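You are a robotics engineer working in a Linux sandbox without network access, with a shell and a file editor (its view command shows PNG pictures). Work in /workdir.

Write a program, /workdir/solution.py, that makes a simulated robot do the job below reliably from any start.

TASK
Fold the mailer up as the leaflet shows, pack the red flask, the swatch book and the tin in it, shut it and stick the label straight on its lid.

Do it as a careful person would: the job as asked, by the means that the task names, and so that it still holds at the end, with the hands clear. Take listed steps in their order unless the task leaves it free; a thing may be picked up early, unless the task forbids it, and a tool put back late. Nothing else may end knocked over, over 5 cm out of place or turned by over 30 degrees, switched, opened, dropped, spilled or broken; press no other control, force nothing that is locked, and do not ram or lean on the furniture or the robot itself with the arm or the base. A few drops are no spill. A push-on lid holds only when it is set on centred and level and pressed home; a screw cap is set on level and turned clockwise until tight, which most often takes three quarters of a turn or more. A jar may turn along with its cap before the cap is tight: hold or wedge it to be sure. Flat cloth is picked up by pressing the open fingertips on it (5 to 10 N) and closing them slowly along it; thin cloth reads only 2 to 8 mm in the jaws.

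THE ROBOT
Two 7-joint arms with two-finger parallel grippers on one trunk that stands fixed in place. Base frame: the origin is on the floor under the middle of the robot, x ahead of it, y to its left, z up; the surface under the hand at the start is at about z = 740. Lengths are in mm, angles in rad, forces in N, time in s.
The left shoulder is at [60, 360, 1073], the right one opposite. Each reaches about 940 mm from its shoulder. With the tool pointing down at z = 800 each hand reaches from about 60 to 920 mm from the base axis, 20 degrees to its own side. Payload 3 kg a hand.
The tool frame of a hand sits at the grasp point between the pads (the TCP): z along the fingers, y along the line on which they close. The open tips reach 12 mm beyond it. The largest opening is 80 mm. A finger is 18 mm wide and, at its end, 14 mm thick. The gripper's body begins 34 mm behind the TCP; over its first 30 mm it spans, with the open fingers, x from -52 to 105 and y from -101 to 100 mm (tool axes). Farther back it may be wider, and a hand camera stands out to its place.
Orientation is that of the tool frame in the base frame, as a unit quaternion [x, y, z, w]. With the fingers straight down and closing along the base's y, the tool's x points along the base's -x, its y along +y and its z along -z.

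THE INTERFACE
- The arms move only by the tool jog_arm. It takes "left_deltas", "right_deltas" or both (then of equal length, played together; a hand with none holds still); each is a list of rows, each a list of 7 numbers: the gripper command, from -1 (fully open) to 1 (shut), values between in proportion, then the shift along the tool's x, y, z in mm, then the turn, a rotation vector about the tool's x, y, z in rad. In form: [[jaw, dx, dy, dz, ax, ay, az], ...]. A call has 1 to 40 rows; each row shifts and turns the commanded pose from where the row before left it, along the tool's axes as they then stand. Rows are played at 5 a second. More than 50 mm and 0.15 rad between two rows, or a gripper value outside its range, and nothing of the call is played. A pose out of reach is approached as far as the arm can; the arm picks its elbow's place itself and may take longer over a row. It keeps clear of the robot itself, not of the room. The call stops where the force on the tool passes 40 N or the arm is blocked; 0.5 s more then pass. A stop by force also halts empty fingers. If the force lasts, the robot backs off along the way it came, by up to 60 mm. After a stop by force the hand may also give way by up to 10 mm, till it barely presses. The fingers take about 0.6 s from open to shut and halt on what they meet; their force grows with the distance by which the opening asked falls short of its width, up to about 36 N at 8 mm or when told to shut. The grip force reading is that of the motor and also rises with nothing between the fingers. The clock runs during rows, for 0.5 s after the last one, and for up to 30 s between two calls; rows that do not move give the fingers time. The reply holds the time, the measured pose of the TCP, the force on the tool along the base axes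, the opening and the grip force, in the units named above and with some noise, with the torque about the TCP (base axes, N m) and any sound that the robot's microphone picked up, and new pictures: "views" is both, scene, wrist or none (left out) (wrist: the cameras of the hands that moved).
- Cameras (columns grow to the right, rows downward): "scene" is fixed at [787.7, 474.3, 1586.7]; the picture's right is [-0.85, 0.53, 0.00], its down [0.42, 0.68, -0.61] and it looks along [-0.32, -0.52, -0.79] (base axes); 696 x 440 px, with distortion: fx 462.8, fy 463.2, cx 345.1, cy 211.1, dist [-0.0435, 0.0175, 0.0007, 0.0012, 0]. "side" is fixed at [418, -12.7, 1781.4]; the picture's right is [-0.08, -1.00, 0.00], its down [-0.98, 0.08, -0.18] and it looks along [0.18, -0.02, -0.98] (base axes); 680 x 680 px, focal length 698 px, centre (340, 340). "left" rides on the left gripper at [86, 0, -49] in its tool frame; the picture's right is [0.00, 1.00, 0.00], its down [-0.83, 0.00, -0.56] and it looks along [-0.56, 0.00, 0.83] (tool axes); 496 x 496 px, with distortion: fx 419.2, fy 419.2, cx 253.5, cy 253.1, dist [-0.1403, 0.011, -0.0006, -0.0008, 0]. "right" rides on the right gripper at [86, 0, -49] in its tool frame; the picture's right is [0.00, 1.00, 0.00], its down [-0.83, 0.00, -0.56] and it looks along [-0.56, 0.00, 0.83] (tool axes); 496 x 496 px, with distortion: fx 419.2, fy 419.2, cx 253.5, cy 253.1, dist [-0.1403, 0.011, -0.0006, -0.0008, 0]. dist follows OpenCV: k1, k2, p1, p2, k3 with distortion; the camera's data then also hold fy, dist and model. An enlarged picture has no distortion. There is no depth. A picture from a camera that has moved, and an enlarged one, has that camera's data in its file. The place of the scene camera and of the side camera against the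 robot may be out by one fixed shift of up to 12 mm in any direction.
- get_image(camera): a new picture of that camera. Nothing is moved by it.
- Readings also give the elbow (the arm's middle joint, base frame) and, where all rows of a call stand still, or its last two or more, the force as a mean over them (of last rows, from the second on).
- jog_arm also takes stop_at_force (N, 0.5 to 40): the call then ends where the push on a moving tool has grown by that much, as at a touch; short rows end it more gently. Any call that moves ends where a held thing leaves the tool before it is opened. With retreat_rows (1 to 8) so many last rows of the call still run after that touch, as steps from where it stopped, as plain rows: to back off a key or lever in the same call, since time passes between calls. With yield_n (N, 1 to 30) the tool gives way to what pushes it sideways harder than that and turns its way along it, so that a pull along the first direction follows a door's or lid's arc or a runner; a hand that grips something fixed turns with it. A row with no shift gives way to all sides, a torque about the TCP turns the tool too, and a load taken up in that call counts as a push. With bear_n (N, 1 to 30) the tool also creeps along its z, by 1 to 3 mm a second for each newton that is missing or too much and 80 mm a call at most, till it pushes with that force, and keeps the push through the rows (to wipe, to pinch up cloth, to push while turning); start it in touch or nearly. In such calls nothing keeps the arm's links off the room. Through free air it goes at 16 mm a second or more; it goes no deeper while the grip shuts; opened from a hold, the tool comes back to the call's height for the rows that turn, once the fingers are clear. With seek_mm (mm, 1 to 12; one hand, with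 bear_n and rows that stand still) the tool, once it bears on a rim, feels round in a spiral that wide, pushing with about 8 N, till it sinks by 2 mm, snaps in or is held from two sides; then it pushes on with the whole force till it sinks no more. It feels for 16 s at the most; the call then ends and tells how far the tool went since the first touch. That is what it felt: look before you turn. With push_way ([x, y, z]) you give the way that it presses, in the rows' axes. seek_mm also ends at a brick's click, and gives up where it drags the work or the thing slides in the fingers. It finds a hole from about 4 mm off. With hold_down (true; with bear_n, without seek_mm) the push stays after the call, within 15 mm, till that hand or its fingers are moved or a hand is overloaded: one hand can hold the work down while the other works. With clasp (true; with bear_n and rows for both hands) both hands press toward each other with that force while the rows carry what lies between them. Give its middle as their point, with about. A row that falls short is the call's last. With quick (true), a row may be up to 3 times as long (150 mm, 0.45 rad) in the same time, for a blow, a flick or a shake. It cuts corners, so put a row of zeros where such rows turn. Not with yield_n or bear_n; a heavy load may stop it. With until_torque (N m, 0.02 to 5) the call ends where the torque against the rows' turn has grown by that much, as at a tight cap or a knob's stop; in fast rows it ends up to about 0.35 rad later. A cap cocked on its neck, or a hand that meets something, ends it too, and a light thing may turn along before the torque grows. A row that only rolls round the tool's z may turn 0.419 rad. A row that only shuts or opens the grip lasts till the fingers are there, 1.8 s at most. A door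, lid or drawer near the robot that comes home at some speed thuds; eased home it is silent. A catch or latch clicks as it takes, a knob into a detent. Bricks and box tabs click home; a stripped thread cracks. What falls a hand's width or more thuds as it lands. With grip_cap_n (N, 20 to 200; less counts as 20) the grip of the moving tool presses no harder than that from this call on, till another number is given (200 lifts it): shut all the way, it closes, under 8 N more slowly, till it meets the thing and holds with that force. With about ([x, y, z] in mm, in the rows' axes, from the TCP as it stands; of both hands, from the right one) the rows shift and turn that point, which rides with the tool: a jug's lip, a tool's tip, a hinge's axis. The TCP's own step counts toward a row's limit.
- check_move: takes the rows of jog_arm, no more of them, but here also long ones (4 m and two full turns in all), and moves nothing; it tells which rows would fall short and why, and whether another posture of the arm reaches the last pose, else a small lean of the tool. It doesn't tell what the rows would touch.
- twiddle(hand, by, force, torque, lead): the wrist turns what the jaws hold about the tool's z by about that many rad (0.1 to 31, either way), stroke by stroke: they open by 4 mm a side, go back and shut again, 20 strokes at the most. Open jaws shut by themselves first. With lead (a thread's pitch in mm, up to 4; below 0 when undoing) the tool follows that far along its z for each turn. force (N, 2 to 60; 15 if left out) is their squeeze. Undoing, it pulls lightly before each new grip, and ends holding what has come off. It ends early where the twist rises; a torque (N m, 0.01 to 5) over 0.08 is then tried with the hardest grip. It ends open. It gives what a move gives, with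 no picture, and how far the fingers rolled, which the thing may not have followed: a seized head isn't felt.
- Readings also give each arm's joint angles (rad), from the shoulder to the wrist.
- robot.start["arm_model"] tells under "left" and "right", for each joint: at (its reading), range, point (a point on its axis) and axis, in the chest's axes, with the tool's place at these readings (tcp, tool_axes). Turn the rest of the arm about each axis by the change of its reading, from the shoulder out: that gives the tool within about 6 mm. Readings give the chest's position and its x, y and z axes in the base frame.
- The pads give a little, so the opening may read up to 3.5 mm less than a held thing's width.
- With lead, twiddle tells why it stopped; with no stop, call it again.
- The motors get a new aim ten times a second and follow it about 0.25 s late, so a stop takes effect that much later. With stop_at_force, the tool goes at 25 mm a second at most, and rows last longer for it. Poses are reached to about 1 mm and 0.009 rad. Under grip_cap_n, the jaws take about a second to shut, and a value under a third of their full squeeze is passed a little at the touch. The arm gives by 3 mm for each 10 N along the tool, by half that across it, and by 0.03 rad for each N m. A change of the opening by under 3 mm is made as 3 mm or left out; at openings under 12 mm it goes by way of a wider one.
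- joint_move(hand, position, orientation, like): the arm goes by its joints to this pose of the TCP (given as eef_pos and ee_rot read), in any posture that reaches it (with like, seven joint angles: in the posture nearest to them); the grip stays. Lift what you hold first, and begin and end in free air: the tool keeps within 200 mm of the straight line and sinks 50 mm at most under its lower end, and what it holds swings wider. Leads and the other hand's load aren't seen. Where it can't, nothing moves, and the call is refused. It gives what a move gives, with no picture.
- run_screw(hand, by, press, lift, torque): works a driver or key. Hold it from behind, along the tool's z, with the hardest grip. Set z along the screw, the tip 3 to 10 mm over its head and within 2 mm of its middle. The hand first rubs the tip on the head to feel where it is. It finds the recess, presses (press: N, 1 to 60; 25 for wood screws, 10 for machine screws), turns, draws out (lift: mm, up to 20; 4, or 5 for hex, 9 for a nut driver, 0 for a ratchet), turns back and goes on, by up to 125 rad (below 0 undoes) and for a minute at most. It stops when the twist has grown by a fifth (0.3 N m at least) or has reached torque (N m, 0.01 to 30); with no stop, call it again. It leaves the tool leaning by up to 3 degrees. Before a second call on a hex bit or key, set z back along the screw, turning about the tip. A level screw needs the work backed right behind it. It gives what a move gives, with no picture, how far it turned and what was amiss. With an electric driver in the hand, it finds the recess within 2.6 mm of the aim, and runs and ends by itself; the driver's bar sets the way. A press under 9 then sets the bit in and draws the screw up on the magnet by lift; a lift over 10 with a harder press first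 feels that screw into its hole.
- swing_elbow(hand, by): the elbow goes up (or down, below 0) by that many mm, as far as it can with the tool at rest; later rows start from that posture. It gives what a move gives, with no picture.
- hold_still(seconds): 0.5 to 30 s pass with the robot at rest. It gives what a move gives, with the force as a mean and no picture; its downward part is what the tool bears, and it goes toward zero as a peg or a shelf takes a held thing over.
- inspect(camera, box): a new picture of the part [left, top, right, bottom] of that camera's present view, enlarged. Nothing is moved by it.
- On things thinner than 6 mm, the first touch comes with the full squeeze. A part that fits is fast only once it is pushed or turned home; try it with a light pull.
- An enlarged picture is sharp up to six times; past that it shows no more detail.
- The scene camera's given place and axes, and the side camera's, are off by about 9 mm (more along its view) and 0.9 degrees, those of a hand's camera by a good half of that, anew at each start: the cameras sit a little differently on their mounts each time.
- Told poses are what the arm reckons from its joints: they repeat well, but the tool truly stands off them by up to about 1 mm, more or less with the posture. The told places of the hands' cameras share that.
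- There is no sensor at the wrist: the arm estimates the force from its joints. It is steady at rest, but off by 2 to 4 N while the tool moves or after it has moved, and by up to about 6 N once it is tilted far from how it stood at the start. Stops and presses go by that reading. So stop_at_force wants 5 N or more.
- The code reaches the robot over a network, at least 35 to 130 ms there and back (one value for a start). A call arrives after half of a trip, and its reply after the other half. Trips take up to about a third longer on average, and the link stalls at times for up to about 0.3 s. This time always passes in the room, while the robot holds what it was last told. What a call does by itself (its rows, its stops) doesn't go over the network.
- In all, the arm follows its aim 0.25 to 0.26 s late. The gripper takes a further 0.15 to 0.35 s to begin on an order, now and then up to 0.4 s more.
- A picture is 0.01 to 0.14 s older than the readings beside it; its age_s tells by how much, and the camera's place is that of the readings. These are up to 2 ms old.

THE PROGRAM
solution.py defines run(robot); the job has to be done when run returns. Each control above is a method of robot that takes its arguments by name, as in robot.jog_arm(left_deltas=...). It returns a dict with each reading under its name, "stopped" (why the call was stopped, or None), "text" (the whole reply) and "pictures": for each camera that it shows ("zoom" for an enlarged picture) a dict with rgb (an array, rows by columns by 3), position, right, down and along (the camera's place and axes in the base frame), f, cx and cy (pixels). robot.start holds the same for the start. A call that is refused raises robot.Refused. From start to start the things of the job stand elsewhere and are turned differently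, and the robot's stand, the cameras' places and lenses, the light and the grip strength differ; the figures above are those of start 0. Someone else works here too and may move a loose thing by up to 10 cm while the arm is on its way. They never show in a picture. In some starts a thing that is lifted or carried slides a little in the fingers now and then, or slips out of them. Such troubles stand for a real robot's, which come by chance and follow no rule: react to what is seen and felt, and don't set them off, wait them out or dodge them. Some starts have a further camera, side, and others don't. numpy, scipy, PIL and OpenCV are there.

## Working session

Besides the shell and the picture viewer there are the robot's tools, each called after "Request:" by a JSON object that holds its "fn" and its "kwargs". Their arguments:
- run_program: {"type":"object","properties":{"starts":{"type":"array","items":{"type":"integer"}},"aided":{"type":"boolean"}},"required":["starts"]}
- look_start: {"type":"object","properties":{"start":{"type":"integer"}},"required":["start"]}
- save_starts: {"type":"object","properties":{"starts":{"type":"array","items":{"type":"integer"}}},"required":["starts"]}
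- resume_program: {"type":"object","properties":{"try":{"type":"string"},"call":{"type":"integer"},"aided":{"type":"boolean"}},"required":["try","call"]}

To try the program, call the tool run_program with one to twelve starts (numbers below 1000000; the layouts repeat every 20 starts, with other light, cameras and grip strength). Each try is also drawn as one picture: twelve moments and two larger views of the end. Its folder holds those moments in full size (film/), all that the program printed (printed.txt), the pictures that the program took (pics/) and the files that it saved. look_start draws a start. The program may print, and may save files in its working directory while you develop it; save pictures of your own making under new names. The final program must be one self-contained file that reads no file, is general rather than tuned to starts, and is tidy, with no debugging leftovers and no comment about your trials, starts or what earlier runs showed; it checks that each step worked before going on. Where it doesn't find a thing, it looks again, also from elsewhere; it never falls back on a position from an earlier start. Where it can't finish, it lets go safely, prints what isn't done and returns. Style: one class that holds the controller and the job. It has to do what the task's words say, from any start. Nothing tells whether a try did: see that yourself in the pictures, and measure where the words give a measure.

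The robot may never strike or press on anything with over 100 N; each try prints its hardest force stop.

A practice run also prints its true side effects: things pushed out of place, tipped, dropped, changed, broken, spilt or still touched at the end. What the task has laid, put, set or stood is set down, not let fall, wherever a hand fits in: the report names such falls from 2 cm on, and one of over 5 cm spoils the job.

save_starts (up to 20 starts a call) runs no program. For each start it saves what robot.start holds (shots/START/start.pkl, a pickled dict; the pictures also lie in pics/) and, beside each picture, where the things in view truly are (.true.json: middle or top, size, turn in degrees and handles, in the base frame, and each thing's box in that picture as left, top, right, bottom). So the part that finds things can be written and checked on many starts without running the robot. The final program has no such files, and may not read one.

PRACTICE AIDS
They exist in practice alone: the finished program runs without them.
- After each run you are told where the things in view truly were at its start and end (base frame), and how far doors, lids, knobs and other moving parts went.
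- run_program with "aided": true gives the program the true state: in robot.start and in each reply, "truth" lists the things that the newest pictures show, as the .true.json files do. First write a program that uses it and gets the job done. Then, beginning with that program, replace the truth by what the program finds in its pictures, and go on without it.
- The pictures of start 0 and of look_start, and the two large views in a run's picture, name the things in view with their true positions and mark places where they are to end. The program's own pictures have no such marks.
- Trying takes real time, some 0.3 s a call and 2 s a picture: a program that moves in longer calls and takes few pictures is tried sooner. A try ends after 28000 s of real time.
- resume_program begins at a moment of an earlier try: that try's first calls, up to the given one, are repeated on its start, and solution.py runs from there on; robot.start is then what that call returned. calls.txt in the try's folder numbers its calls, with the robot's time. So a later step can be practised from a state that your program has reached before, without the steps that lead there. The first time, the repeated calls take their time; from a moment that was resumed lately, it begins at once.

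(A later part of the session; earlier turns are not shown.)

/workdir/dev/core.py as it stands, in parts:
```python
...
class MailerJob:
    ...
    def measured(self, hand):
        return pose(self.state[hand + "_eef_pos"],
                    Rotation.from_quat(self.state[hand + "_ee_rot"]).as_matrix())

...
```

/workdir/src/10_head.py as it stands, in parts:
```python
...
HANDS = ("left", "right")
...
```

Request:
{"fn": "resume_program", "kwargs": {"try": "091_start19", "call": 147, "aided": true}}

```text
start 19: the program crashed; ended at 319 s after 1 calls; force stops 1, the hardest at 54 N; side effects: proof box front is still touched; picture: runs/093_start19/film.png
truly, at the start (base frame, mm): mailer middle [490.0, -49.0, 741.0], turned -105.0 degrees; red flask middle [392.0, 253.0, 749.0], turned 32.0 degrees; mailer inside top [494.0, -50.0, 743.0], turned -105.0 degrees; swatch book middle [707.0, 218.0, 748.0], turned 13.0 degrees; tin middle [562.0, 371.0, 749.0], turned 67.0 degrees; label middle [512.0, -343.0, 815.0], turned -105.0 degrees; mailer right lid wing middle [627.0, -190.0, 741.0], turned to 0.0 degrees (shut 90.0, open 0.0); mailer right back ear middle [541.0, -181.0, 741.0], turned to 0.0 degrees (shut 90.0, open 0.0); mailer lid middle [651.0, -91.0, 741.0], turned to -0.0 degrees (shut 90.0, open 0.0); mailer back wall middle [572.0, -70.0, 741.0], turned to -0.0 degrees (shut 90.0, open 0.0); mailer tuck flap middle [727.0, -110.0, 741.0], turned to -0.0 degrees (shut 90.0, open 0.0); mailer right outer wall middle [460.0, -166.0, 741.0], turned to -0.0 degrees (shut 90.0, open 0.0); mailer right wall top middle [452.0, -196.0, 741.0], turned to 0.0 degrees (shut 90.0, open 0.0); mailer left lid wing middle [678.0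, 8.0, 741.0], turned to 0.0 degrees (shut 90.0, open 0.0); mailer right inner wall middle [444.0, -225.0, 741.0], turned to 0.0 degrees (shut 90.0, open 0.0); label feeder middle [555.0, -355.0, 777.0], turned -105.0 degrees
truly, at the end (base frame, mm): mailer middle [512.0, -29.0, 742.0], turned -83.0 degrees; red flask middle [392.0, 253.0, 749.0], turned 32.0 degrees; mailer inside top [516.0, -29.0, 743.0], turned -83.0 degrees; swatch book middle [707.0, 218.0, 748.0], turned 13.0 degrees; tin middle [562.0, 371.0, 749.0], turned 67.0 degrees; label middle [512.0, -343.0, 815.0], turned -105.0 degrees; mailer front wall middle [455.0, -36.0, 769.0], turned to 87.3 degrees (shut 90.0, open 0.0); mailer right front ear middle [468.0, -150.0, 768.0], turned to -0.8 degrees (shut 90.0, open 0.0); mailer right outer wall middle [527.0, -150.0, 742.0], turned to 0.2 degrees (shut 90.0, open 0.0); mailer left back ear middle [567.0, 92.0, 765.0], turned to -10.3 degrees (shut 90.0, open 0.0); mailer left inner wall middle [490.0, 151.0, 742.0], turned to -0.0 degrees (shut 90.0, open 0.0); mailer left wall top middle [493.0, 121.0, 742.0], turned to -0.0 degrees (shut 90.0, open 0.0); mailer right wall top middle [530.0, -180.0, 742.0], turned to -0.0 degrees (shut 90.0, open 0.0); mailer left outer wall middle [497.0, 91.0, 742.0], turned to 0.1 degrees (shut 90.0, open 0.0); mailer left lid wing middle [603.0, 85.0, 841.0], turned to -0.4 degrees (shut 90.0, open 0.0); mailer back wall middle [577.0, -21.0, 768.0], turned to 71.6 degrees (shut 90.0, open 0.0)
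truly, parts that move: mailer right lid wing turns from 90 (shut) to 0 (open) degrees: 0 at the start, 0 to 0 on the way, 0 at the end; mailer right back ear turns from 90 (shut) to 0 (open) degrees: 0 at the start, 0 to 0 on the way, 0 at the end; mailer lid turns from 90 (shut) to 0 (open) degrees: -0 at the start, -0 to -0 on the way, -0 at the end; mailer back wall turns from 90 (shut) to 0 (open) degrees: -0 at the start, -0 to 75.5 on the way, 71.6 at the end; mailer tuck flap turns from 90 (shut) to 0 (open) degrees: -0 at the start, -0 to -0 on the way, -0 at the end; mailer right outer wall turns from 90 (shut) to 0 (open) degrees: -0 at the start, -0 to 0.2 on the way, 0.2 at the end; mailer right wall top turns from 90 (shut) to 0 (open) degrees: 0 at the start, 0 to 0 on the way, -0 at the end; mailer left lid wing turns from 90 (shut) to 0 (open) degrees: 0 at the start, -0.4 to 0.1 on the way, -0.4 at the end
Traceback (most recent call last):
  File "solution.py", line 7, in run
    b.work('left',[push(0,gap=6),push(0),push(7)],mm=10)
    ~~~~~~^^^^^^^^^^^^^^^^^^^^^^^^^^^^^^^^^^^^^^^^^^^^^^
  File "/workdir/dev/core.py", line 777, in work
    self.move(hand, path, opening, on_table(*self.place), **options)
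    ~~~~~~~~~^^^^^^^^^^^^^^^^^^^^^^^^^^^^^^^^^^^^^^^^^^^^^^^^^^^^^^^
  File "/workdir/dev/core.py", line 762, in move
    raise RuntimeError(stopped)
RuntimeError: stopped in row 4 (left hand): the force on the tool passed its limit at 54 N (the readings are from after the stop); the commanded pose is now the measured one
```

```bash
cd /workdir; dev/T 093 19 0 999 rt,rl,ba | grep latch | tail -22 | sed -E 's/l:\[[^]]*\] F\[[^]]*\] o[0-9]+//'
```

```text
(no output)
```

```bash
cd /workdir; cat solution.py; echo ------; cat dev/exp.py; echo ------; cat dev/dbg.py; echo -----; cat dev/wrapper.py; wc -l src/*.py
```

```text
import sys; sys.path.insert(0,'/workdir/dev')
from exp import *
def run(robot):
    b=revive(robot,'091_start19',147,3); b.holder='right'
    N=['left back ear','left wall','back']
    push=lambda a,**o: ear_push(-1,1,b.angles['back'],a,**o)[0]
    b.work('left',[push(0,gap=6),push(0),push(7)],mm=10)
    for c in ('scene','left'): b.call('get_image',camera=c)
    for a in range(14,99,7):
        b.work('left',push(a),mm=10); fine(b,a,N,['left'])
    b.work('left',[push(a) for a in range(105,141,7)],mm=10,wait=2); b.dwell(8)
    b.work('left',[push(a) for a in np.linspace(140, 65, 7)] + [push(65, gap=12), raised(push(65, gap=12), 50)])
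    b.angles['left back ear']=82; b.first=b.last=4; b.run()
    print(time.strftime('%H:%M:%S'))
------
"helpers for resumed experiments"
from dbg import *
def load(run,n):
    with open(f'/workdir/runs/{run}/calls.pkl','rb') as f:
        while True:
            c=pickle.load(f)
            if c['n']==n: return c
def revive(robot,run,n,state,cls=Dbg):
    b=cls(robot); _,d=pickle.load(open(f'/workdir/runs/{run}/state{state}.pkl','rb')); b.__dict__.update(d)
    c=load(run,n); b.place,b.angles,b.n=c['place'],c['angles'],n
    for h in HANDS: b.jaws[h]=0 if b.state[h+'_opening']<5 else b.state[h+'_opening']
    return b
def pop():
    q=open('/workdir/tmp/queue.txt').read().split(); open('/workdir/tmp/queue.txt','w').write(' '.join(q[1:] or q)); return q[0]
def fine(b,tag,names,hands=('right',)):
    T=b.true_angles(); F=on_table(*b.place)
    print(tag,*[f'{ab(n)}={T.get(n)}' for n in names],*[f"{(np.linalg.inv(F)@b.measured(h))[:3,3].round(1)} F{(np.array(b.state[h+'_contact_force'])@F[:3,:3]).round().astype(int)} o{b.state[h+'_opening']:.1f}" for h in hands],'CLICK'*b.clicked)
------
import sys,os,time,pickle,traceback; sys.path.insert(0,'/workdir/dev')
from core import *
np.set_printoptions(precision=1,suppress=True,linewidth=220)
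LOG=open('log.txt','a')
def log(*a): print(*a,file=LOG,flush=True)
SHORT={'mailer front wall':'front','mailer back wall':'back','mailer lid':'lid','mailer tuck flap':'tuck'}
for h in HANDS:
    for a,b in(('lid wing','wing'),('front ear','front ear'),('back ear','back ear'),('outer wall','wall'),('wall top','top'),('inner wall','lining')): SHORT[f'mailer {h} {a}']=f'{h} {b}'
ab=lambda n:''.join(w[:2] if w in('wing','wall') else w[0] for w in n.split()) if ' ' in n else n[:2]
class Dbg(MailerJob):
    n=0; checks=0; tries=2; verbose=False; first=0; last=99
    def __init__(s,robot):
        super().__init__(robot); s.truth=robot.start.get('truth',[]); s.known={t['name']:t for t in s.truth}; s.kept=[]; s.trace=open('trace.txt','a')
    def call(s,control,**k):
        r=super().call(control,**k); s.n+=1
        for l in r.get('text','').split('\n'):
            if any(w in l for w in('heard','out of reach')): log(f'  ~[{s.n}]',l[:220])
        if r.get('stopped'): log(f'  !![{s.n}]',r['stopped'][:200])
        if r.get('truth'): s.truth=r['truth']; s.known.update({t['name']:t for t in s.truth})
        f=[x for x in traceback.extract_stack() if x.filename.endswith('core.py') and x.name not in('call','move','move_both','work','grip','dwell','snap','travel','attempt','run','go','g','carry')]
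        J={h:s.posture(h) for h in HANDS}
        print(s.line(f'{f[-1].name}:{f[-1].lineno}' if f else '',HANDS),control[:3],'gap',round(s.arm_gap('left',J['left'],J['right'])[0,0]),file=s.trace,flush=True)
        with open('calls.pkl','ab') as o: pickle.dump(dict(n=s.n,control=control,args=k,fn=f[-1].name if f else '',joints={h:J[h][0] for h in J},tools={h:s.measured(h) for h in HANDS},place=s.place.copy(),angles=dict(s.angles),mount=s.mount,tint=s.tint,opening={h:s.state[h+'_opening'] for h in HANDS},true=s.true_angles(),known={n:t for n,t in s.known.items() if n in LOOKS or n=='mailer'},pictures=r.get('pictures')),o)
        return r
    def travel(s,hand,path,opening=None,then=(),frame=np.eye(4)):
        super().travel(hand,path,opening,then,frame)
        d=apart(s.aim[hand],s.measured(hand)); print('   travel',hand,'strain %.0f'%s.strain,'off %.1f %.3f'%d,s.posture(hand)[0],file=s.trace,flush=True)
        if s.strain>120: log(f'  strain[{s.n}] {hand} {s.strain:.0f}',traceback.extract_stack()[-3].name)
    def plan(s,hand,path,then=(),frame=np.eye(4)):
        r=super().plan(hand,path,then,frame)
        if traceback.extract_stack()[-2].line.startswith('postures, first'): s.strain=r[0]
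        return r
    def true_angles(s): return {SHORT[t['name']]:t['now'] for t in s.known.values() if t['name'] in SHORT and 'now' in t}
    def line(s,tag,hands):
        L=s.state; F=on_table(*s.place); m=s.known.get('mailer')
        e=np.r_[(vec(*m['centre'][:2])-s.place[:2])@F[:2,:2],wrap(m['yaw']-s.place[2])] if m else ''
        return ' '.join(map(str,(f"[{s.n}] t={L['t']:.0f} {tag}",*[f"{h[0]}:{(np.linalg.inv(F)@s.measured(h))[:3,3].round().astype(int)} F{(np.array(L[h+'_contact_force'])@F[:3,:3]).round().astype(int)} o{L[h+'_opening']:.0f}" for h in hands if s.measured(h)[2,3]<990],'|',' '.join(f'{ab(k)}={v:.0f}' for k,v in s.true_angles().items() if abs(v)>=2),'err',e)))
    def rep(s,tag,hands=HANDS): log(s.line(tag,hands))
    def fit(s,views,slack,reaches=(12,8,5,3,3),calibrate=False):
        q=super().fit(views,slack,reaches,calibrate); s.q=q; s.views=views
        return q
    def save(s,name,views):
        ims=[]
        for v in views:
            im=np.clip(v['rgb']*170,0,255).astype('uint8'); im[v['hidden']>0]//=2
            for q,e in zip(*s.match_edges(v,s.camera(v),s.place,s.angles,3)[2:]): cv2.circle(im,tuple(q.round().astype(int).tolist()),1,(0,255,0) if abs(e)<1.5 else (255,0,0),-1)
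            ims.append(im[::-1,::-1,::-1])
        cv2.imwrite(f'v{s.n:03d}_{name}.jpg',np.hstack(ims))
    def look(s,*hands,scan=None):
        s.q=-1
        try: super().look(*hands,scan=scan)
        finally:
            T=s.true_angles(); s.rep(f"look q={s.q:.2f} "+' '.join(f'{ab(k)}{s.angles[k]-v:+.0f}' for k,v in T.items() if abs(s.angles[k]-v)>=4),[]); s.save('look',s.views)
    def spot(s,name,view,around,half,lift=0):
        l,p=super().spot(name,view,around,half,lift); t=s.known.get(name)
        if half[0]<200 or l<.7 and (view['hand']=='right')==(name=='label'): log(f'  spot[{s.n}]',name,round(float(l),2),p,t and (p-vec(*t['centre'][:2],t['yaw']))[:2])
        return l,p
    def report(s,trouble):
        s.rep('TROUBLE '+str(trouble)[:80])
        try: cv2.imwrite(f'v{s.n:03d}_trouble.jpg',s.call('get_image',camera='scene')['pictures']['scene']['rgb'][:,:,::-1])
        except Exception as e: log(e)
    def plan_front(s):
        r=super().plan_front(); log('  front',r[:2],r[2][:,0],r[2][:,2]); return r
    def bring(s,goal,*a):
        p=s.place; super().bring(goal,*a); log('  bring',p.round(),'->',goal.round(),s.holder)
    def find_edge(s,*a):
        g=super().find_edge(*a); log('  edge',g[1:3,3]); return g
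    def plan_back(s):
        t=time.time(); r=super().plan_back(); log('  back',r,round(time.time()-t)); return r
    def put_aside(s,name,spots):
        a=s.things[name]; super().put_aside(name,spots); log('  aside',name,a,s.things[name])
    def steps(s):
        def wrap_(i,n,f,*a):
            def g():
                if not s.troubled: pickle.dump((s.n,{k:getattr(s,k) for k in KEEP}),open(f'state{i}.pkl','wb'))
                log(f'== {i} {n} (call {s.n}, t={s.state["t"]:.0f}, {time.strftime("%H:%M")})'); f(*a)
            return g
        return [(st[0],wrap_(i,*st)) for i,st in enumerate(super().steps())][s.first:s.last+1]
KEEP=('mount','place','angles','tint','things','edge','room','jaws','last_hand','holder','aim')
def go(robot,first=0,last=99,state=None,cls=None):
    b=(cls or Dbg)(robot); b.first,b.last=first,last
    if state:
        b.n,d=pickle.load(open(state,'rb')); b.__dict__.update(d)
    try: b.run()
    except Exception: log(traceback.format_exc())
    b.rep('END'); log({n:(t['centre'],t['yaw'],t['tilt']) for n,t in b.known.items() if n in LOOKS})
-----
import sys; sys.path.insert(0,'/workdir/dev')
from dbg import *
def run(robot): go(robot)
   35 src/10_head.py
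   29 src/15_const.py
   94 src/20_geom.py
   68 src/30_model.py
   51 src/35_things.py
   63 src/40_zones.py
  224 src/45_poses.py
  298 src/50_motion.py
  186 src/60_see.py
   87 src/65_things.py
   81 src/70_plan.py
  148 src/75_items.py
  267 src/80_fold.py
  148 src/85_close.py
   45 src/90_job.py
 1824 total
```

```bash
cd /workdir; cat src/80_fold.py
```

```text
    # ------------------------------------------------------------------ front and back wall

    def plan_front(self):
        """The lifting hand, the X where both hands work, the lifter's rotation, and both paths."""
        frame, options = on_table(*self.place), []
        for lean, tilt, lifter, x, side in itertools.product((0, 12, -12), (2, 7), HANDS, (28, -28), (1, -1)):
            rotation = turn("x", -tilt) @ upright(toward(side), lean)
            hold = [floor_press(x, 46, z, 90, 30) for z in (70, 17)]
            lift = [front_finger(x, rotation, y, z) for y, z in ((-140, 70), (-118, 0), (-89, 42), (-26, 27))]
            if tilt > 5 or apply(frame @ lift[1], grid((-9, 9), (-54, 54), (TIP,)))[:, 0].min() > ROBOT_FRONT:
                crowding = sum(self.crowding(hand_discs(frame @ tool, 80)) for tool in (hold[1], lift[1]))
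                options.append((2 * abs(lean) + 6 * tilt + crowding / 5, [(OTHER[lifter], hold, [lift], frame)],
                                (lifter, x, rotation, hold, lift)))
        return self.choose(options, "the front wall is out of reach")

    def find_edge(self, hand, touch, way):
        """Feels for the table, and then for an edge of the card along Y in that way.

        touch is the pose that is expected to meet both; returns the shift that makes it do so.
        """
        outside = pose((0, -8 * way, 0)) @ touch
        self.work(hand, raised(outside, 8), mm=12)
        height = 5.1 - self.feel(hand, raised(outside, 4), (0, 0, -1))
        self.work(hand, raised(outside, height + 0.5), wait=1)
        along = self.feel(hand, pose((0, -4 * way, height)) @ touch, (0, way, 0)) - 4
        return pose((0, way * along, height))

    def fold_front(self):
        """One hand holds the floor down; the other lifts the front wall by its edge and overbends it."""
        def at(y, z):
            return shift @ front_finger(x, rotation, y, z)

        def arc(angle, radius):
            return at(-56.5 - radius * cos(angle), radius * sin(angle))

        def hold(z):
            return floor_press(x, 46, z, 90, 30)

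        scan = {"front": range(0, 100, 10)}
        self.look(*HANDS, scan=scan)
        self.make_room(shifted(discs(FRONT_ZONE), self.place))
        self.park(*HANDS)
        lifter, x, rotation, holding, lifting = self.plan_front()
        holder, shift = OTHER[lifter], pose((0, 0, 0.5))
        self.approach(holder, holding, 80, [lifting])
        self.work(holder, hold(30), mm=20)
        self.approach(lifter, lifting, 80)
        self.work(holder, hold(23), mm=15)
        self.work(holder, hold(10.3), mm=2, wait=1)
        if self.angles["front"] < 12:
            shift = self.find_edge(lifter, front_finger(x, rotation, -111.5, 0), 1)
            self.work(lifter, [arc(a, 53.5 + a / 100) for a in np.arange(0, 53, 2.5)], wait=5)
            self.work(lifter, [arc(a, 54) for a in range(48, 24, -4)] + [arc(20, 57), arc(16, 62)], wait=1)
        self.work(lifter, [at(-117, 8), at(-108, 8)], mm=15)
        self.work(lifter, [arc(a, np.interp(a, (12, 45, 90), (51, 46, 41))) for a in range(15, 141, 5)], wait=2)
        self.dwell(8)
        self.work(lifter, [arc(a, 41) for a in range(130, 79, -10)] + [at(-100, 42), at(-140, 70)])
        self.work(holder, hold(22), mm=3)
        self.work(holder, hold(70), mm=20)
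        self.park(lifter)
        self.angles["front"] = 80
        self.look(holder, lifter, scan=scan)
        if self.angles["front"] < 60:
            raise RuntimeError("the front wall isn't up")

    def take_hold(self, hand, side, path, then):
        """Grips the front wall near its end on that side, in a posture that suits the paths to come."""
        top = -56.5 - 28 * cos(self.angles["front"])
        self.approach(hand, [wall_grip(side, top, 130, 88), *path], 50, then)
        self.work(hand, wall_grip(side, top, 36), mm=15)
        self.work(hand, [(wall_grip(side, -57.7, 36), 20)], mm=3)
        if not 1.5 < self.grip(hand, 0) < 5:
            raise RuntimeError("the front wall isn't in the fingers")
        self.holder, self.angles["front"] = hand, 88

    def let_go(self, scan):
        """Lets go of the mailer and looks at it, where it was held or there was trouble."""
        if self.holder:
            self.grip(self.holder, 40)
            self.move(self.holder, raised(self.aim[self.holder], 50), mm=15)
        if self.holder or self.troubled:
            self.holder = None
            self.look(self.last_hand, OTHER[self.last_hand], scan=scan)

    def is_at(self, place):
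        return np.linalg.norm((place - self.place)[:2]) + 2 * abs(wrap(place[2] - self.place[2])) < 5

    def bring(self, goal, zone, holds, after=(), then=()):
        """Carries the mailer to a goal with room in a zone, and keeps hold of it.

        holds lists the hands and the sides that may be gripped.  At the goal, that hand will take the path
        after, and the other hand the paths then.
        """
        def carried(side, places):
            return [on_table(*place) @ wall_grip(side, -57.7, 39) for place in [self.place, *places]]

        way = self.way_to(goal)
        self.make_room(np.vstack([*shifted(self.card_discs(3), way), shifted(zone, goal)[0]]))
        self.park(*HANDS)
        here, there, options = on_table(*self.place), on_table(*goal), []
        then = [posed(np.linalg.inv(here) @ there, later) for later in then]
        for rank, (hand, side) in enumerate(holds):
            path = posed(np.linalg.inv(here), carried(side, way[1::3]) + posed(there, list(after)))
            options.append((10 * rank, [(hand, path, then, here)], (hand, side, path)))
        hand, side, path = self.choose(options, "the mailer can't be carried there")
        self.take_hold(hand, side, path, then)
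        if not self.is_at(goal):
            self.move(hand, carried(side, way), mm=15, rad=0.08, loaded=True)
            self.place = np.r_[goal[:2], wrap(goal[2])]
            self.work(hand, wall_grip(side, -57.7, 36), mm=2, wait=1)

    def set_at(self, goal, zone, scan):
        """Leaves the mailer standing free at a goal, with room in a zone."""
        if self.is_at(goal):
            self.make_room(shifted(zone, goal))
        else:
            self.bring(goal, zone, sorted(itertools.product(HANDS, (-1, 1)), key=lambda hold: (
                hold[1] * SIDE[hold[0]] * sin(self.place[2] + wrap(goal[2] - self.place[2]) / 2))))
            self.let_go(scan)
        self.park(*HANDS)

    def fold_back(self):
        """Lifts the lid by its edge, raises the back wall under it in two goes and overbends it."""
        scan = {"back": range(0, 100, 10), "lid": range(-20, 50, 10), "front": range(50, 100, 10)}
        self.let_go(scan)
        self.park(*HANDS)
        lifter, goal = self.plan_back()
        holder, side = OTHER[lifter], SIDE[lifter]
        self.set_at(goal, discs(BACK_ZONE), scan)
        holding, lifting = back_paths(side)
        self.approach(holder, holding, 80, [lifting])
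        self.work(holder, [back_hold(-15, 50), back_hold(-15, 30)], mm=12)
        self.approach(lifter, lifting, 0)
        self.work(holder, back_hold(-36, 23), mm=12)
        self.work(holder, back_hold(-36, 9.5), mm=2, wait=1)
        if self.angles["back"] + self.angles["lid"] < 10:
            shift = self.find_edge(lifter, tuck_edge(side, 0, 0, 0, 0), -1)
            keys = ramp([(0, 0, 0, 1.3), (4, 4, 1.4, 1.3), (7, 8, 3, 1.8), (7, 38, 5, 1.3), (3, 16, 2, 1.3)], (6, 3, 8, 4))
            path = [shift @ tuck_edge(side, *key) for key in keys]
            self.work(lifter, path[:17], wait=2)
            self.work(lifter, path[17:] + [raised(tuck_edge(side, 0, 0, 0, -12), 43)])
        if self.angles["back"] < 25:
            self.work(lifter, [behind_lid(290, 36, 20), lid_swing(6, 222), lid_swing(6, 214),
                               *map(lid_swing, (8, 10, 13, 16, 20, 25, *range(30, 103, 6)))], wait=2)
            self.work(lifter, [lid_swing(a, 198) for a in range(96, 40, -8)] + [behind_lid(240, 110, 20)])
        self.work(lifter, behind_lid(240, 30))
        self.work(lifter, [behind_lid(y, z) for y, z in ((190, 12), (136, 10), (115, 27), (88, 41), (68, 46))], mm=15)
        self.work(lifter, [back_push(a) for a in np.linspace(85, 155, 18)], wait=2)
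        self.dwell(12)
        self.work(lifter, [back_push(a) for a in range(140, 79, -10)] + [behind_lid(150, 46), behind_lid(220, 60)], wait=2)
        self.work(holder, back_hold(-36, 30), mm=4)
        self.work(holder, [back_hold(-15, 32), back_hold(-20, 70), back_hold(-60, 120)])
        self.angles.update(back=84, lid=-12, front=70)
        self.park(holder)
        self.look(lifter, holder, scan=scan)
        if self.angles["back"] < 72:
            raise RuntimeError("the back wall isn't up")

    # ------------------------------------------------------------------ ears and sides

    def hold_for(self, hand, zone, after, then):
        """Has the other hand hold the mailer where this one has room in a zone and reaches the paths then."""
        spots, holder = discs(zone, SIDE[hand]), OTHER[hand]
        self.park(*HANDS)
        self.bring(self.place_for(spots, [(holder, after, then)]), spots, [(holder, SIDE[holder])], after, then)

    def fold_ear(self, hand, end):
        side, name = SIDE[hand], "back" if end > 0 else "front"

        def push(angle, **options):
            return ear_push(side, end, self.angles[name], angle, **options)[0]

        start = ear_start(side, end, self.angles[name])
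        self.work(hand, [raised(start, 50), start], mm=30)
        self.work(hand, [push(0, gap=6)] + [push(a) for a in np.linspace(0, 140, 21)], mm=10, wait=2)
        self.dwell(8)
        self.work(hand, [push(a) for a in np.linspace(140, 65, 7)] + [push(65, gap=12), raised(push(65, gap=12), 50)])
        self.angles[f"{hand} {name} ear"] = 82

    def fold_ears(self, hand):
        """Folds in both ears on a hand's side of the mailer, which the other hand holds."""
        ears = {f"{hand} front ear": -1, f"{hand} back ear": 1}
        for _ in range(3):
            self.look(hand, scan={ear: range(0, 91, 15) for ear in ears})
            open_ears = [end for ear, end in ears.items() if self.angles[ear] < 55]
            if not open_ears:
                return
            self.go(hand, [step for end in open_ears for step in ear_path(SIDE[hand], end)], 80)
            for end in open_ears:
                self.fold_ear(hand, end)
        raise RuntimeError(f"the {hand} ears aren't in")

    def fold_left_ears(self):
        self.let_go({"left front ear": range(0, 91, 15), "left back ear": range(0, 91, 15)})
        self.hold_for("left", EAR_ZONE, tipping_path(-1)[:1], [ear_path(-1, -1) + ear_path(-1, 1)])
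        self.fold_ears("left")

    def roll_over(self, hand):
        """Tips the box onto the side flap of this hand, which breaks that flap's first crease."""
        holder, side = OTHER[hand], SIDE[hand]
        held = np.linalg.inv(on_table(*self.place)) @ self.aim[holder]
        self.park(hand)
        self.work(holder, [tipped(side, a) @ held for a in np.linspace(0, 62, 16)[1:]], wait=15, loaded=True)
        self.angles[hand + " wall"] = 24
        self.work(holder, [tipped(side, a) @ held for a in (*np.linspace(62, 4, 15), 2, 1, 0)], wait=2, loaded=True)

    def raise_side(self, hand):
        """Raises the outer wall, and bends the lining over the ears."""
        side, wall = SIDE[hand], np.clip(self.angles[hand + " wall"], 18, 55)
        self.go(hand, side_path(side))
        self.work(hand, flap_edge(side, wall - 2, -14, 15), mm=25)
        keys = ramp([(wall - 2, -14, 15), (wall, 2, 18), (wall + 15, 3, 22), (70, 3, 22)], (4, 5, 7))
        self.work(hand, [flap_edge(side, *key) for key in keys], wait=1)
        keys = ramp([(70, 3, 3, 35, 0), (90, 8, 6, 35, 20), (90, 25, 8, 35, 56), (90, 58, 8, 38, 56)], (5, 6, 6))
        self.work(hand, [flap_face(side, *key) for key in keys[:11]], mm=8, wait=2)
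        self.work(hand, [flap_face(side, *key) for key in keys[11:]], mm=8, wait=2)
        self.work(hand, flap_pinch(side, 102, 46, 56, 22), mm=3, rad=0.06, wait=1)

    def catch_side(self, hand):
        """Gathers a side that was rolled before and has sprung open."""
        side = SIDE[hand]
        x = 105 + 30 * cos(self.angles[hand + " wall"]) / sin(max(self.angles[hand + " wall"], 25))
        self.go(hand, [flap_pinch(side, x + 20, 120, 80, 22), *side_path(side)[3:]])
        self.work(hand, flap_pinch(side, x + 10, 34, 80, 22), mm=12)
        self.work(hand, flap_pinch(side, 98, 38, 80, 22), mm=4, wait=1)

    def latch(self, hand):
        """Rolls the lining down inside, squeezes the side and keeps the palm on it until its tabs click."""
        side = SIDE[hand]
        for key in ((98, 36, 48, 20), (96, 34, 42, 8), (96.5, 31, 34, -4), (97, 27, 28, -8),
                    (96.5, 24, 22, -5), (95.5, 22, 16, -1), (94.5, 21, 11, 3), (94, 21, 8, 4)):
            self.work(hand, flap_pinch(side, *key), mm=3, rad=0.06, wait=1)
        self.work(hand, astride(side, 30), 7.5, wait=4)
        height = 28
        for opening in (7.5, 7.5, 7.5, 7.5, 11.5) * 3 + (7.5, 7.5):
            if self.clicked:
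                break
            height -= (30 - self.state[hand + "_contact_force"][2]) / 4
            height = max(height, self.measured(hand)[2, 3] - TABLE - 15)
            self.work(hand, astride(side, height), opening, mm=1.6, wait=6)
        self.work(hand, astride(side, 30), mm=4)
        self.grip(hand, 34)

    def fold_side(self, hand):
        """Folds in the ears on a hand's side, and rolls the side over them."""
        side, (wall, top, lining) = SIDE[hand], (f"{hand} {part}" for part in ("wall", "top", "lining"))
        scan = {wall: range(0, 91, 10), top: range(0, 91, 15), lining: range(0, 121, 15)} if self.troubled else {}
        self.let_go(scan)
        self.hold_for(hand, SIDE_ZONE, tipping_path(side), [ear_path(side, -1) + ear_path(side, 1), side_path(side)])
        if self.angles[wall] < 15:
            self.fold_ears(hand)
            self.roll_over(hand)
        self.look(hand, scan=scan or {wall: range(10, 50, 10)})
        self.clicked = False
        if self.angles[top] + self.angles[lining] < 50:
            self.raise_side(hand)
        else:
            self.catch_side(hand)
        self.angles.update({wall: 50, top: 40, lining: 70})
        for _ in range(3):
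            if not self.clicked:
                self.latch(hand)
        self.work(hand, astride(side, 110), mm=25)
        if not self.clicked:
            raise RuntimeError(f"the {hand} side didn't latch")
        self.angles.update({wall: 90, top: 82, lining: 97, "back": 88, hand + " front ear": 90, hand + " back ear": 90})
```

```bash
cd /workdir; python - <<'E'
s=open('dev/exp.py').read()
s=s.replace("    return b\ndef pop","    b.aim={h:b.measured(h) for h in HANDS}\n    return b\ndef pop")
open('dev/exp.py','w').write(s)
E
cat src/10_head.py src/15_const.py src/45_poses.py; dev/T 091 19 140 150 lbe,ba | cut -c1-200
```

```text
"""Folds a roll-end mailer, packs three things in it, shuts it and labels it.

Lengths are in mm and angles in degrees.  The mailer's frame lies on the table under the middle
of its floor, with X to the right and Y toward the lid.
"""
import contextlib
import itertools
import re

import cv2
import numpy as np
from scipy import ndimage
from scipy.spatial import cKDTree
from scipy.spatial.distance import cdist
from scipy.spatial.transform import Rotation

HANDS = ("left", "right")
OTHER = {"left": "right", "right": "left"}
SIDE = {"left": -1, "right": 1}        # the side of the mailer, along its X, where a hand works
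TABLE = 740.0
TRAVEL_HEIGHT = TABLE + 265            # fingertips pass over the open lid from here up
ROBOT_FRONT = 178                      # nearer to the robot than this, fingertips keep off the table's level
LOOK_LIMIT = 290                       # nearer to the robot than this, a raised hand meets its head
CRAMPED = 335                          # nearer to its shoulder than this, an arm can hardly hold its hand upright
STRETCHED = 0.5                        # rad at which the elbow joint counts as straight
CAMERA_AT = (86, 0, -49)               # hand camera in the tool frame
CAMERA_TILT = 34.26                    # angle between its view and the fingers
CANVAS = 560                           # pixels across a picture once it is freed of distortion
CARD = 3.0                             # thickness of the mailer's card
CARD_HUE = 0.21                        # its excess of red over blue, as a share of both
TIP = 12                               # the fingertips reach this far beyond the tool's origin

# Joint angles of an arm with its hand held down before it, with the elbow from far out to far in.
ELBOWS = [(1.14, -1.09, -1.23, 2.38, -1.00, 1.44, 0.43), (0.50, -0.38, -0.79, 2.46, -0.32, 0.97, -0.07),
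          (-0.51, -0.27, 0.19, 2.47, 0.06, 0.93, -0.37), (-1.45, -0.56, 1.07, 2.44, 0.56, 1.06, -0.75)]
# Rods (end, end, radius) that fill a hand, in the tool frame.
HAND_RODS = [((0, -72, -62), (0, 72, -62), 31), ((88, 0, -62), (30, 0, -90), 20),
             ((0, -65, -125), (0, 65, -125), 26), ((0, 0, 0), (0, 0, -40), 14)]


def box_outline(x0, x1, y0, y1):
    return [(x0, y0), (x1, y0), (x1, y1), (x0, y1)]


# The mailer's panels: parent, a point of the crease, the way out from the crease, and the outline.
PANELS = {
    "floor": (None, (0, 0), (0, 1), box_outline(-93.25, 93.25, -56.5, 56.5)),
    "front": ("floor", (0, -56.5), (0, -1), box_outline(-90.5, 90.5, -111.5, -56.5)),
    "back": ("floor", (0, 56.5), (0, 1), box_outline(-90.5, 90.5, 56.5, 111.5)),
    "lid": ("back", (0, 111.5), (0, 1), box_outline(-82.5, 82.5, 111.5, 221)),
    "tuck": ("lid", (0, 221), (0, 1), [(-77.5, 221), (77.5, 221), (77.5, 251), (72.2, 263.7),
                                       (59.5, 269.5), (-59.5, 269.5), (-72.2, 263.7), (-77.5, 251)]),
}
EAR = [(90.5, 59), (142.5, 59), (142.5, 93), (118, 107.6), (90.5, 109.5)]
WING = [(82.5, 114), (95, 118), (108, 127.5), (121, 147), (128, 162), (128, 199), (82.5, 214)]
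for _hand, _s in SIDE.items():
    for _name, _parent, _x, _flip, _outline in (
            ("wing", "lid", 82.5, 1, WING), ("front ear", "front", 90.5, -1, EAR),
            ("back ear", "back", 90.5, 1, EAR), ("wall", "floor", 93.25, 1, box_outline(93.25, 148.3, -58, 58)),
            ("top", _hand + " wall", 148.3, 1, box_outline(148.3, 155.2, -54, 54)),
            ("lining", _hand + " top", 155.2, 1, [(155.2, -54), (208.5, -50.5), (208.5, 50.5), (155.2, 54)])):
        PANELS[f"{_hand} {_name}"] = (_parent, (_s * _x, 0), (_s, 0),
                                      [(_s * x, _flip * y) for x, y in _outline])



# ---------------------------------------------------------------------- poses in the mailer's frame

LID_CHAIN = ((56.5, 1.5), (55, 109.5, 48))             # back wall, lid and tuck, seen along X
SIDE_CHAIN = ((93.2, 1.5), (55, 7, 53))                # outer wall, its top and lining, seen along Y
OPEN_LID = pose((0, 57.3, 56.5), turn("x", -13))       # the lid at rest on the finished walls


def on_chain(chain, angles, distance):
    """The point that far along a chain of panels, and the normal of the outer face there."""
    point, slope = vec(*chain[0]), 0
    for length, angle in zip(chain[1], angles):
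        slope += angle
        point = point + min(length, distance) * vec(cos(slope), sin(slope))
        distance -= length
        if distance <= 1e-6:
            break
    return point, vec(sin(slope), -cos(slope))


def toward(side):
    """The yaw of the mailer's X on that side."""
    return 90 - 90 * side


def touching(point, rotation, part):
    """The pose that brings a part of the tool to a point."""
    return pose(np.asarray(point, float) - rotation @ np.asarray(part, float), rotation)


def floor_press(x, y, z, yaw, lean):
    return pose((x, y, z), upright(yaw, -lean))


def front_finger(x, rotation, y, z):
    """The open hand with the lowest outer corner of its rear finger at x, y and z."""
    tip = touching((x, y, z), rotation, (0, 54 * np.sign(rotation[1, 1]), TIP))
    return raised(tip, 9 * abs(rotation[2, 0]))


def tuck_edge(side, back, lid, tuck, squeeze):
    """The shut fingers' side against the free edge of the tuck."""
    (y, z), normal = on_chain(LID_CHAIN, (back, lid, tuck), 212.5)
    return pose((0, y + 1.5 * normal[0] + 14 - squeeze, z - 1.5 + TIP), upright(toward(side)))


def behind_lid(y, z, lean=28):
    """The shut fingers' tip at y and z, leaning away from the box."""
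    return touching((0, y, z), upright(90, -lean), (-7, 0, TIP))


def lid_swing(angle, radius=None):
    """The shut fingers under the tuck, at an angle round the foot of the back wall."""
    radius = radius or np.interp(angle, (6, 25, 60, 90, 105), (210, 209, 206, 200, 198))
    return behind_lid(56.5 + radius * cos(angle) - 18 * sin(20), 1.5 + radius * sin(angle) - 18 * cos(20), 20)


def back_push(angle):
    point, normal = on_chain(LID_CHAIN, (angle,), 45)
    return behind_lid(*(point + 1.5 * normal), np.interp(angle, (90, 160), (28, 24)))


def back_hold(y, z):
    return floor_press(0, y, z, -90, 24)


def wall_grip(side, y, z, x=55):
    """Astride the front wall, leaning out to that side."""
    return pose((side * x, y, z), turn("x", 2.5) @ upright(toward(side), -18))


def tipped(side, angle):
    """How the box moves as it is tipped onto that side."""
    hinge = vec(side * 93, 0, 1.5)
    return raised(touching(hinge, turn("y", side * angle), hinge), min(2.5, angle / 2))


def inner_finger(side, point, opening, forward=0, outward=0):
    """The camera to the front, and the tip of the finger that is nearer the middle at a point."""
    rotation = turn("y", side * outward) @ upright(-90, -forward)
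    return touching(vec(side, 1, 1) * point, rotation, (0, side * (opening / 2 + 7), TIP)), opening


def ear_push(side, end, wall, angle, gap=0, radius=None):
    """A fingertip on the outside of the ear at the front (end -1) or back (end 1) wall."""
    radius = radius or np.interp(angle, (0, 25, 45, 70), (52, 48, 42, 37) if end > 0 else (42, 42, 41, 37))
    forward, outward = (30, np.interp(angle, (10, 70), (12, 0))) if end > 0 else (0, 0)
    off = 1.5 + gap + 9 * abs(cos(angle)) + 12 * sin(angle) + forward / 3 * max(0, cos(angle))
    point = (vec(90.5, end * (56.5 + 42 * cos(wall)), 29) + radius * vec(cos(angle), -end * sin(angle), 0)
             + off * vec(sin(angle), end * cos(angle), 0))
    return inner_finger(side, point, 80, forward, outward)


def flap_edge(side, wall, squeeze, outward):
    """The shut fingers' side against the free edge of a straight side flap."""
    point, normal = on_chain(SIDE_CHAIN, (wall, 0, 0), 115)
    x, z = (point + 1.5 * normal + (10 - squeeze) * vec(cos(outward), -sin(outward))
            - 18 * vec(sin(outward), cos(outward)))
    return inner_finger(side, (x, 0, z), 0, 0, outward)


def flap_face(side, wall, top, lining, along, opening):
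    """The inner fingertip on the outer face of the lining."""
    point, normal = on_chain(SIDE_CHAIN, (wall, top, lining), 62 + along)
    x, z = point + 1.5 * normal + 7 * vec(cos(22), -sin(22))
    return inner_finger(side, (x, 0, z), opening, 0, 22)


def flap_pinch(side, x, z, opening, outward):
    """The jaws over the rolled side, with the outer pad's tip at x and z."""
    x, z = vec(x, z) - (opening + 7) * vec(cos(outward), -sin(outward))
    return inner_finger(side, (x, 0, z), opening, 0, outward)


def astride(side, z):
    return pose((side * 89.2, 0, z), upright(-90))


def level(side, point, tilt, part=(-9, 0, TIP)):
    """The hand coming from that side, tilted from the vertical, with its camera up."""
    return touching(point, upright(toward(-side), tilt), part)


def tuck_grip(side, bend=0, above=0, x=5):
    return OPEN_LID @ pose((0, 0, 109.5), turn("x", bend)) @ pose((side * x, 0, 25 + above), upright(toward(side), -8))


def wing_push(side, angle, opening=40, gap=0, radius=36, tilt=75, height=68):
    """The front fingertip on the outside of a wing of the open lid."""
    x, y = (vec(82.5, 0) + radius * vec(cos(angle), -sin(angle))
            + (1.5 + gap + 7 * abs(cos(angle))) * vec(sin(angle), cos(angle)))
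    return OPEN_LID @ level(side, (side * x, y + 7 + opening / 2, height), tilt, (9, 0, TIP)), opening


def tuck_push(angle, gap=0):
    """The front fingertip on the outside of the tuck."""
    point, normal = on_chain(LID_CHAIN, (90, -13, angle), 201.5)
    y, z = point + (1.5 + gap + 7 * abs(normal[0])) * normal
    return pose((-5, y + 37, z + TIP), upright(0)), 60


def lid_push(lid, along, opening, gap=0):
    """The rear fingertip on the outside of the lid."""
    point, normal = on_chain(LID_CHAIN, (90, lid), 55 + along)
    y, z = point + 1.5 * normal
    return pose((0, y + gap - opening / 2, z + TIP), upright(0)), opening


def lid_straddle(lid, tuck, opening):
    """The rear fingertip on the lid and the front one on the tuck."""
    crease, normal = on_chain(LID_CHAIN, (90, lid, tuck), 164.501)
    tips = [lid_push(lid, along, opening) for along in np.arange(20, 105, 0.25)]
    return min(tips, key=lambda t: abs((t[0][1:3, 3] - (opening / 2, TIP) - crease) @ normal - 1.5))


def label_grip(slant, y, z, pitch, opening):
    """Coming at a slant from the right, with the label's free end at y and z on the lower pad.

    The frame is the label's, at its free end; the pads slope by pitch.
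    """
    rotation = turn("x", -pitch) @ turn("z", slant) @ np.array([[-1, 0, 0], [0, 0, 1], [0, 1, 0]])
    normal, down = vec(0, sin(pitch), cos(pitch)), vec(0, cos(pitch), -sin(pitch))
    point = vec(0, y, z) + normal * opening / 2 + down * (15 - TIP * cos(slant) - 9 * sin(slant))
    return pose(point, rotation), opening


def label_lay(slant, y, z, pitch, opening=0):
    """The same grip over the lid of the shut box."""
    return posed(pose((22, -42, 56.3)), label_grip(slant, y, z, pitch, opening))[0]


def label_press(x, y, z):
    return level(-1, (x, y, z), 60)


def box_rest(x, z):
    """The left hand's fingers lying on the left side of the box."""
    return level(-1, (-x, 0, z), 82)


# The main poses that a hand goes through in a piece of work; its posture is chosen by them.

def back_paths(side):
    return ([back_hold(-25, 100), back_hold(-36, 17)],
            [raised(tuck_edge(side, 0, 0, 0, -12), 60), tuck_edge(side, 0, 0, 0, 0), lid_swing(6, 222),
             *map(lid_swing, (35, 70, 88, 102, 70, 40)), behind_lid(240, 30), behind_lid(136, 10),
             back_push(100), back_push(155)])


def ear_start(side, end, wall):
    return ear_push(side, end, wall, 0, gap=6, radius=66 if end > 0 else 42)[0]


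def ear_path(side, end):
    return [raised(ear_start(side, end, 80), 50)] + [ear_push(side, end, 80, angle) for angle in (0, 40, 90, 140)]


def tipping_path(side):
    return [tipped(side, angle) @ wall_grip(-side, -57.7, 36) for angle in (0, 30, 62, 30, 0)]


def side_path(side):
    return [inner_finger(side, (235, 0, 130), 0), flap_edge(side, 22, -14, 15), flap_edge(side, 70, 3, 22),
            flap_pinch(side, 102, 46, 56, 22), flap_pinch(side, 97, 27, 28, -8), astride(side, 25)]


def wing_path(side):
    return [wing_push(side, 0, gap=15, radius=110, tilt=45, height=110), wing_push(side, 0, gap=15, radius=70),
            wing_push(side, 80), wing_push(side, 161, 14.4)]


def tuck_path(side):
    return [tuck_grip(side, above=55), *[tuck_grip(side, 72), tuck_push(122)] * (side > 0), tuck_grip(side)]


def shutting_paths():
    return ([box_rest(130, 90), box_rest(91, 58)],
            [raised(lid_push(-13, 99, 80, 12)[0], 70), lid_push(0, 99, 80), lid_push(48, 95, 56), lid_push(90, 62, 56)])


def label_paths(slant):
    return ([label_lay(slant, 21, 110, 40), label_lay(slant, 21, 52, 40), label_lay(slant, -80, 120, 40),
             label_lay(slant, 12.5, 22, 60)], [label_press(-80, 14, 130), label_press(14, 14, 58)])
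[140] outlooks:1018 r:[56 -57 36] F[-1 0 2] o3 ba=77 lbe=-10 get gap 301
[141] fold_ears:1550 r:[54 -60 36] F[-2 -1 2] o3 ba=76 lbe=-10 joi gap 200
[142] fold_ears:1550 l:[-179 -80 91] F[0 -1 2] o80 r:[54 -60 36] F[-1 -1 2] o3 ba=76 lbe=-10 g 148
travel left strain 8 off 0.2 0.005 [-1.1 -0.9 1.8 2.6 1.3 0.9 -0.2]
[143] fold_ear:1536 l:[-180 -74 41] F[-1 -2 1] o80 r:[54 -60 36] F[0 -1 3] o3 ba=76 lbe=-10 g 130
[144] fold_ear:1537 l:[-120 -22 40] F[-2 -2 1] o80 r:[54 -60 36] F[0 0 2] o2 ba=76 lbe=-10 g 70
[145] fold_ear:1538 l:[-120 -22 40] F[-1 -2 1] o80 r:[54 -60 36] F[0 0 2] o3 ba=76 lbe=-10 hol gap 70
[146] fold_ear:1539 l:[-179 -36 91] F[0 -2 1] o80 r:[54 -60 36] F[-1 1 2] o3 ba=76 lbe=-10 g 133
[147] fold_ear:1536 l:[-205 87 29] F[0 -2 2] o80 r:[54 -60 36] F[-2 1 2] o3 ba=76 lbe=-10 g 150
[148] fold_ear:1537 l:[-166 28 45] F[-3 -2 2] o79 r:[63 -62 38] F[0 1 -1] o2 ba=76 lbe=45 g 88
[149] l:[-166 28 45] F[-3 -2 2] o79 r:[63 -62 38] F[0 1 -1] o2 ba=76 lbe=45 get gap 88
[150] withdraw:853 l:[-166 28 45] F[-3 -2 2] o80 r:[63 -61 38] F[1 0 0] o2 ba=76 lbe=46 g 88
```

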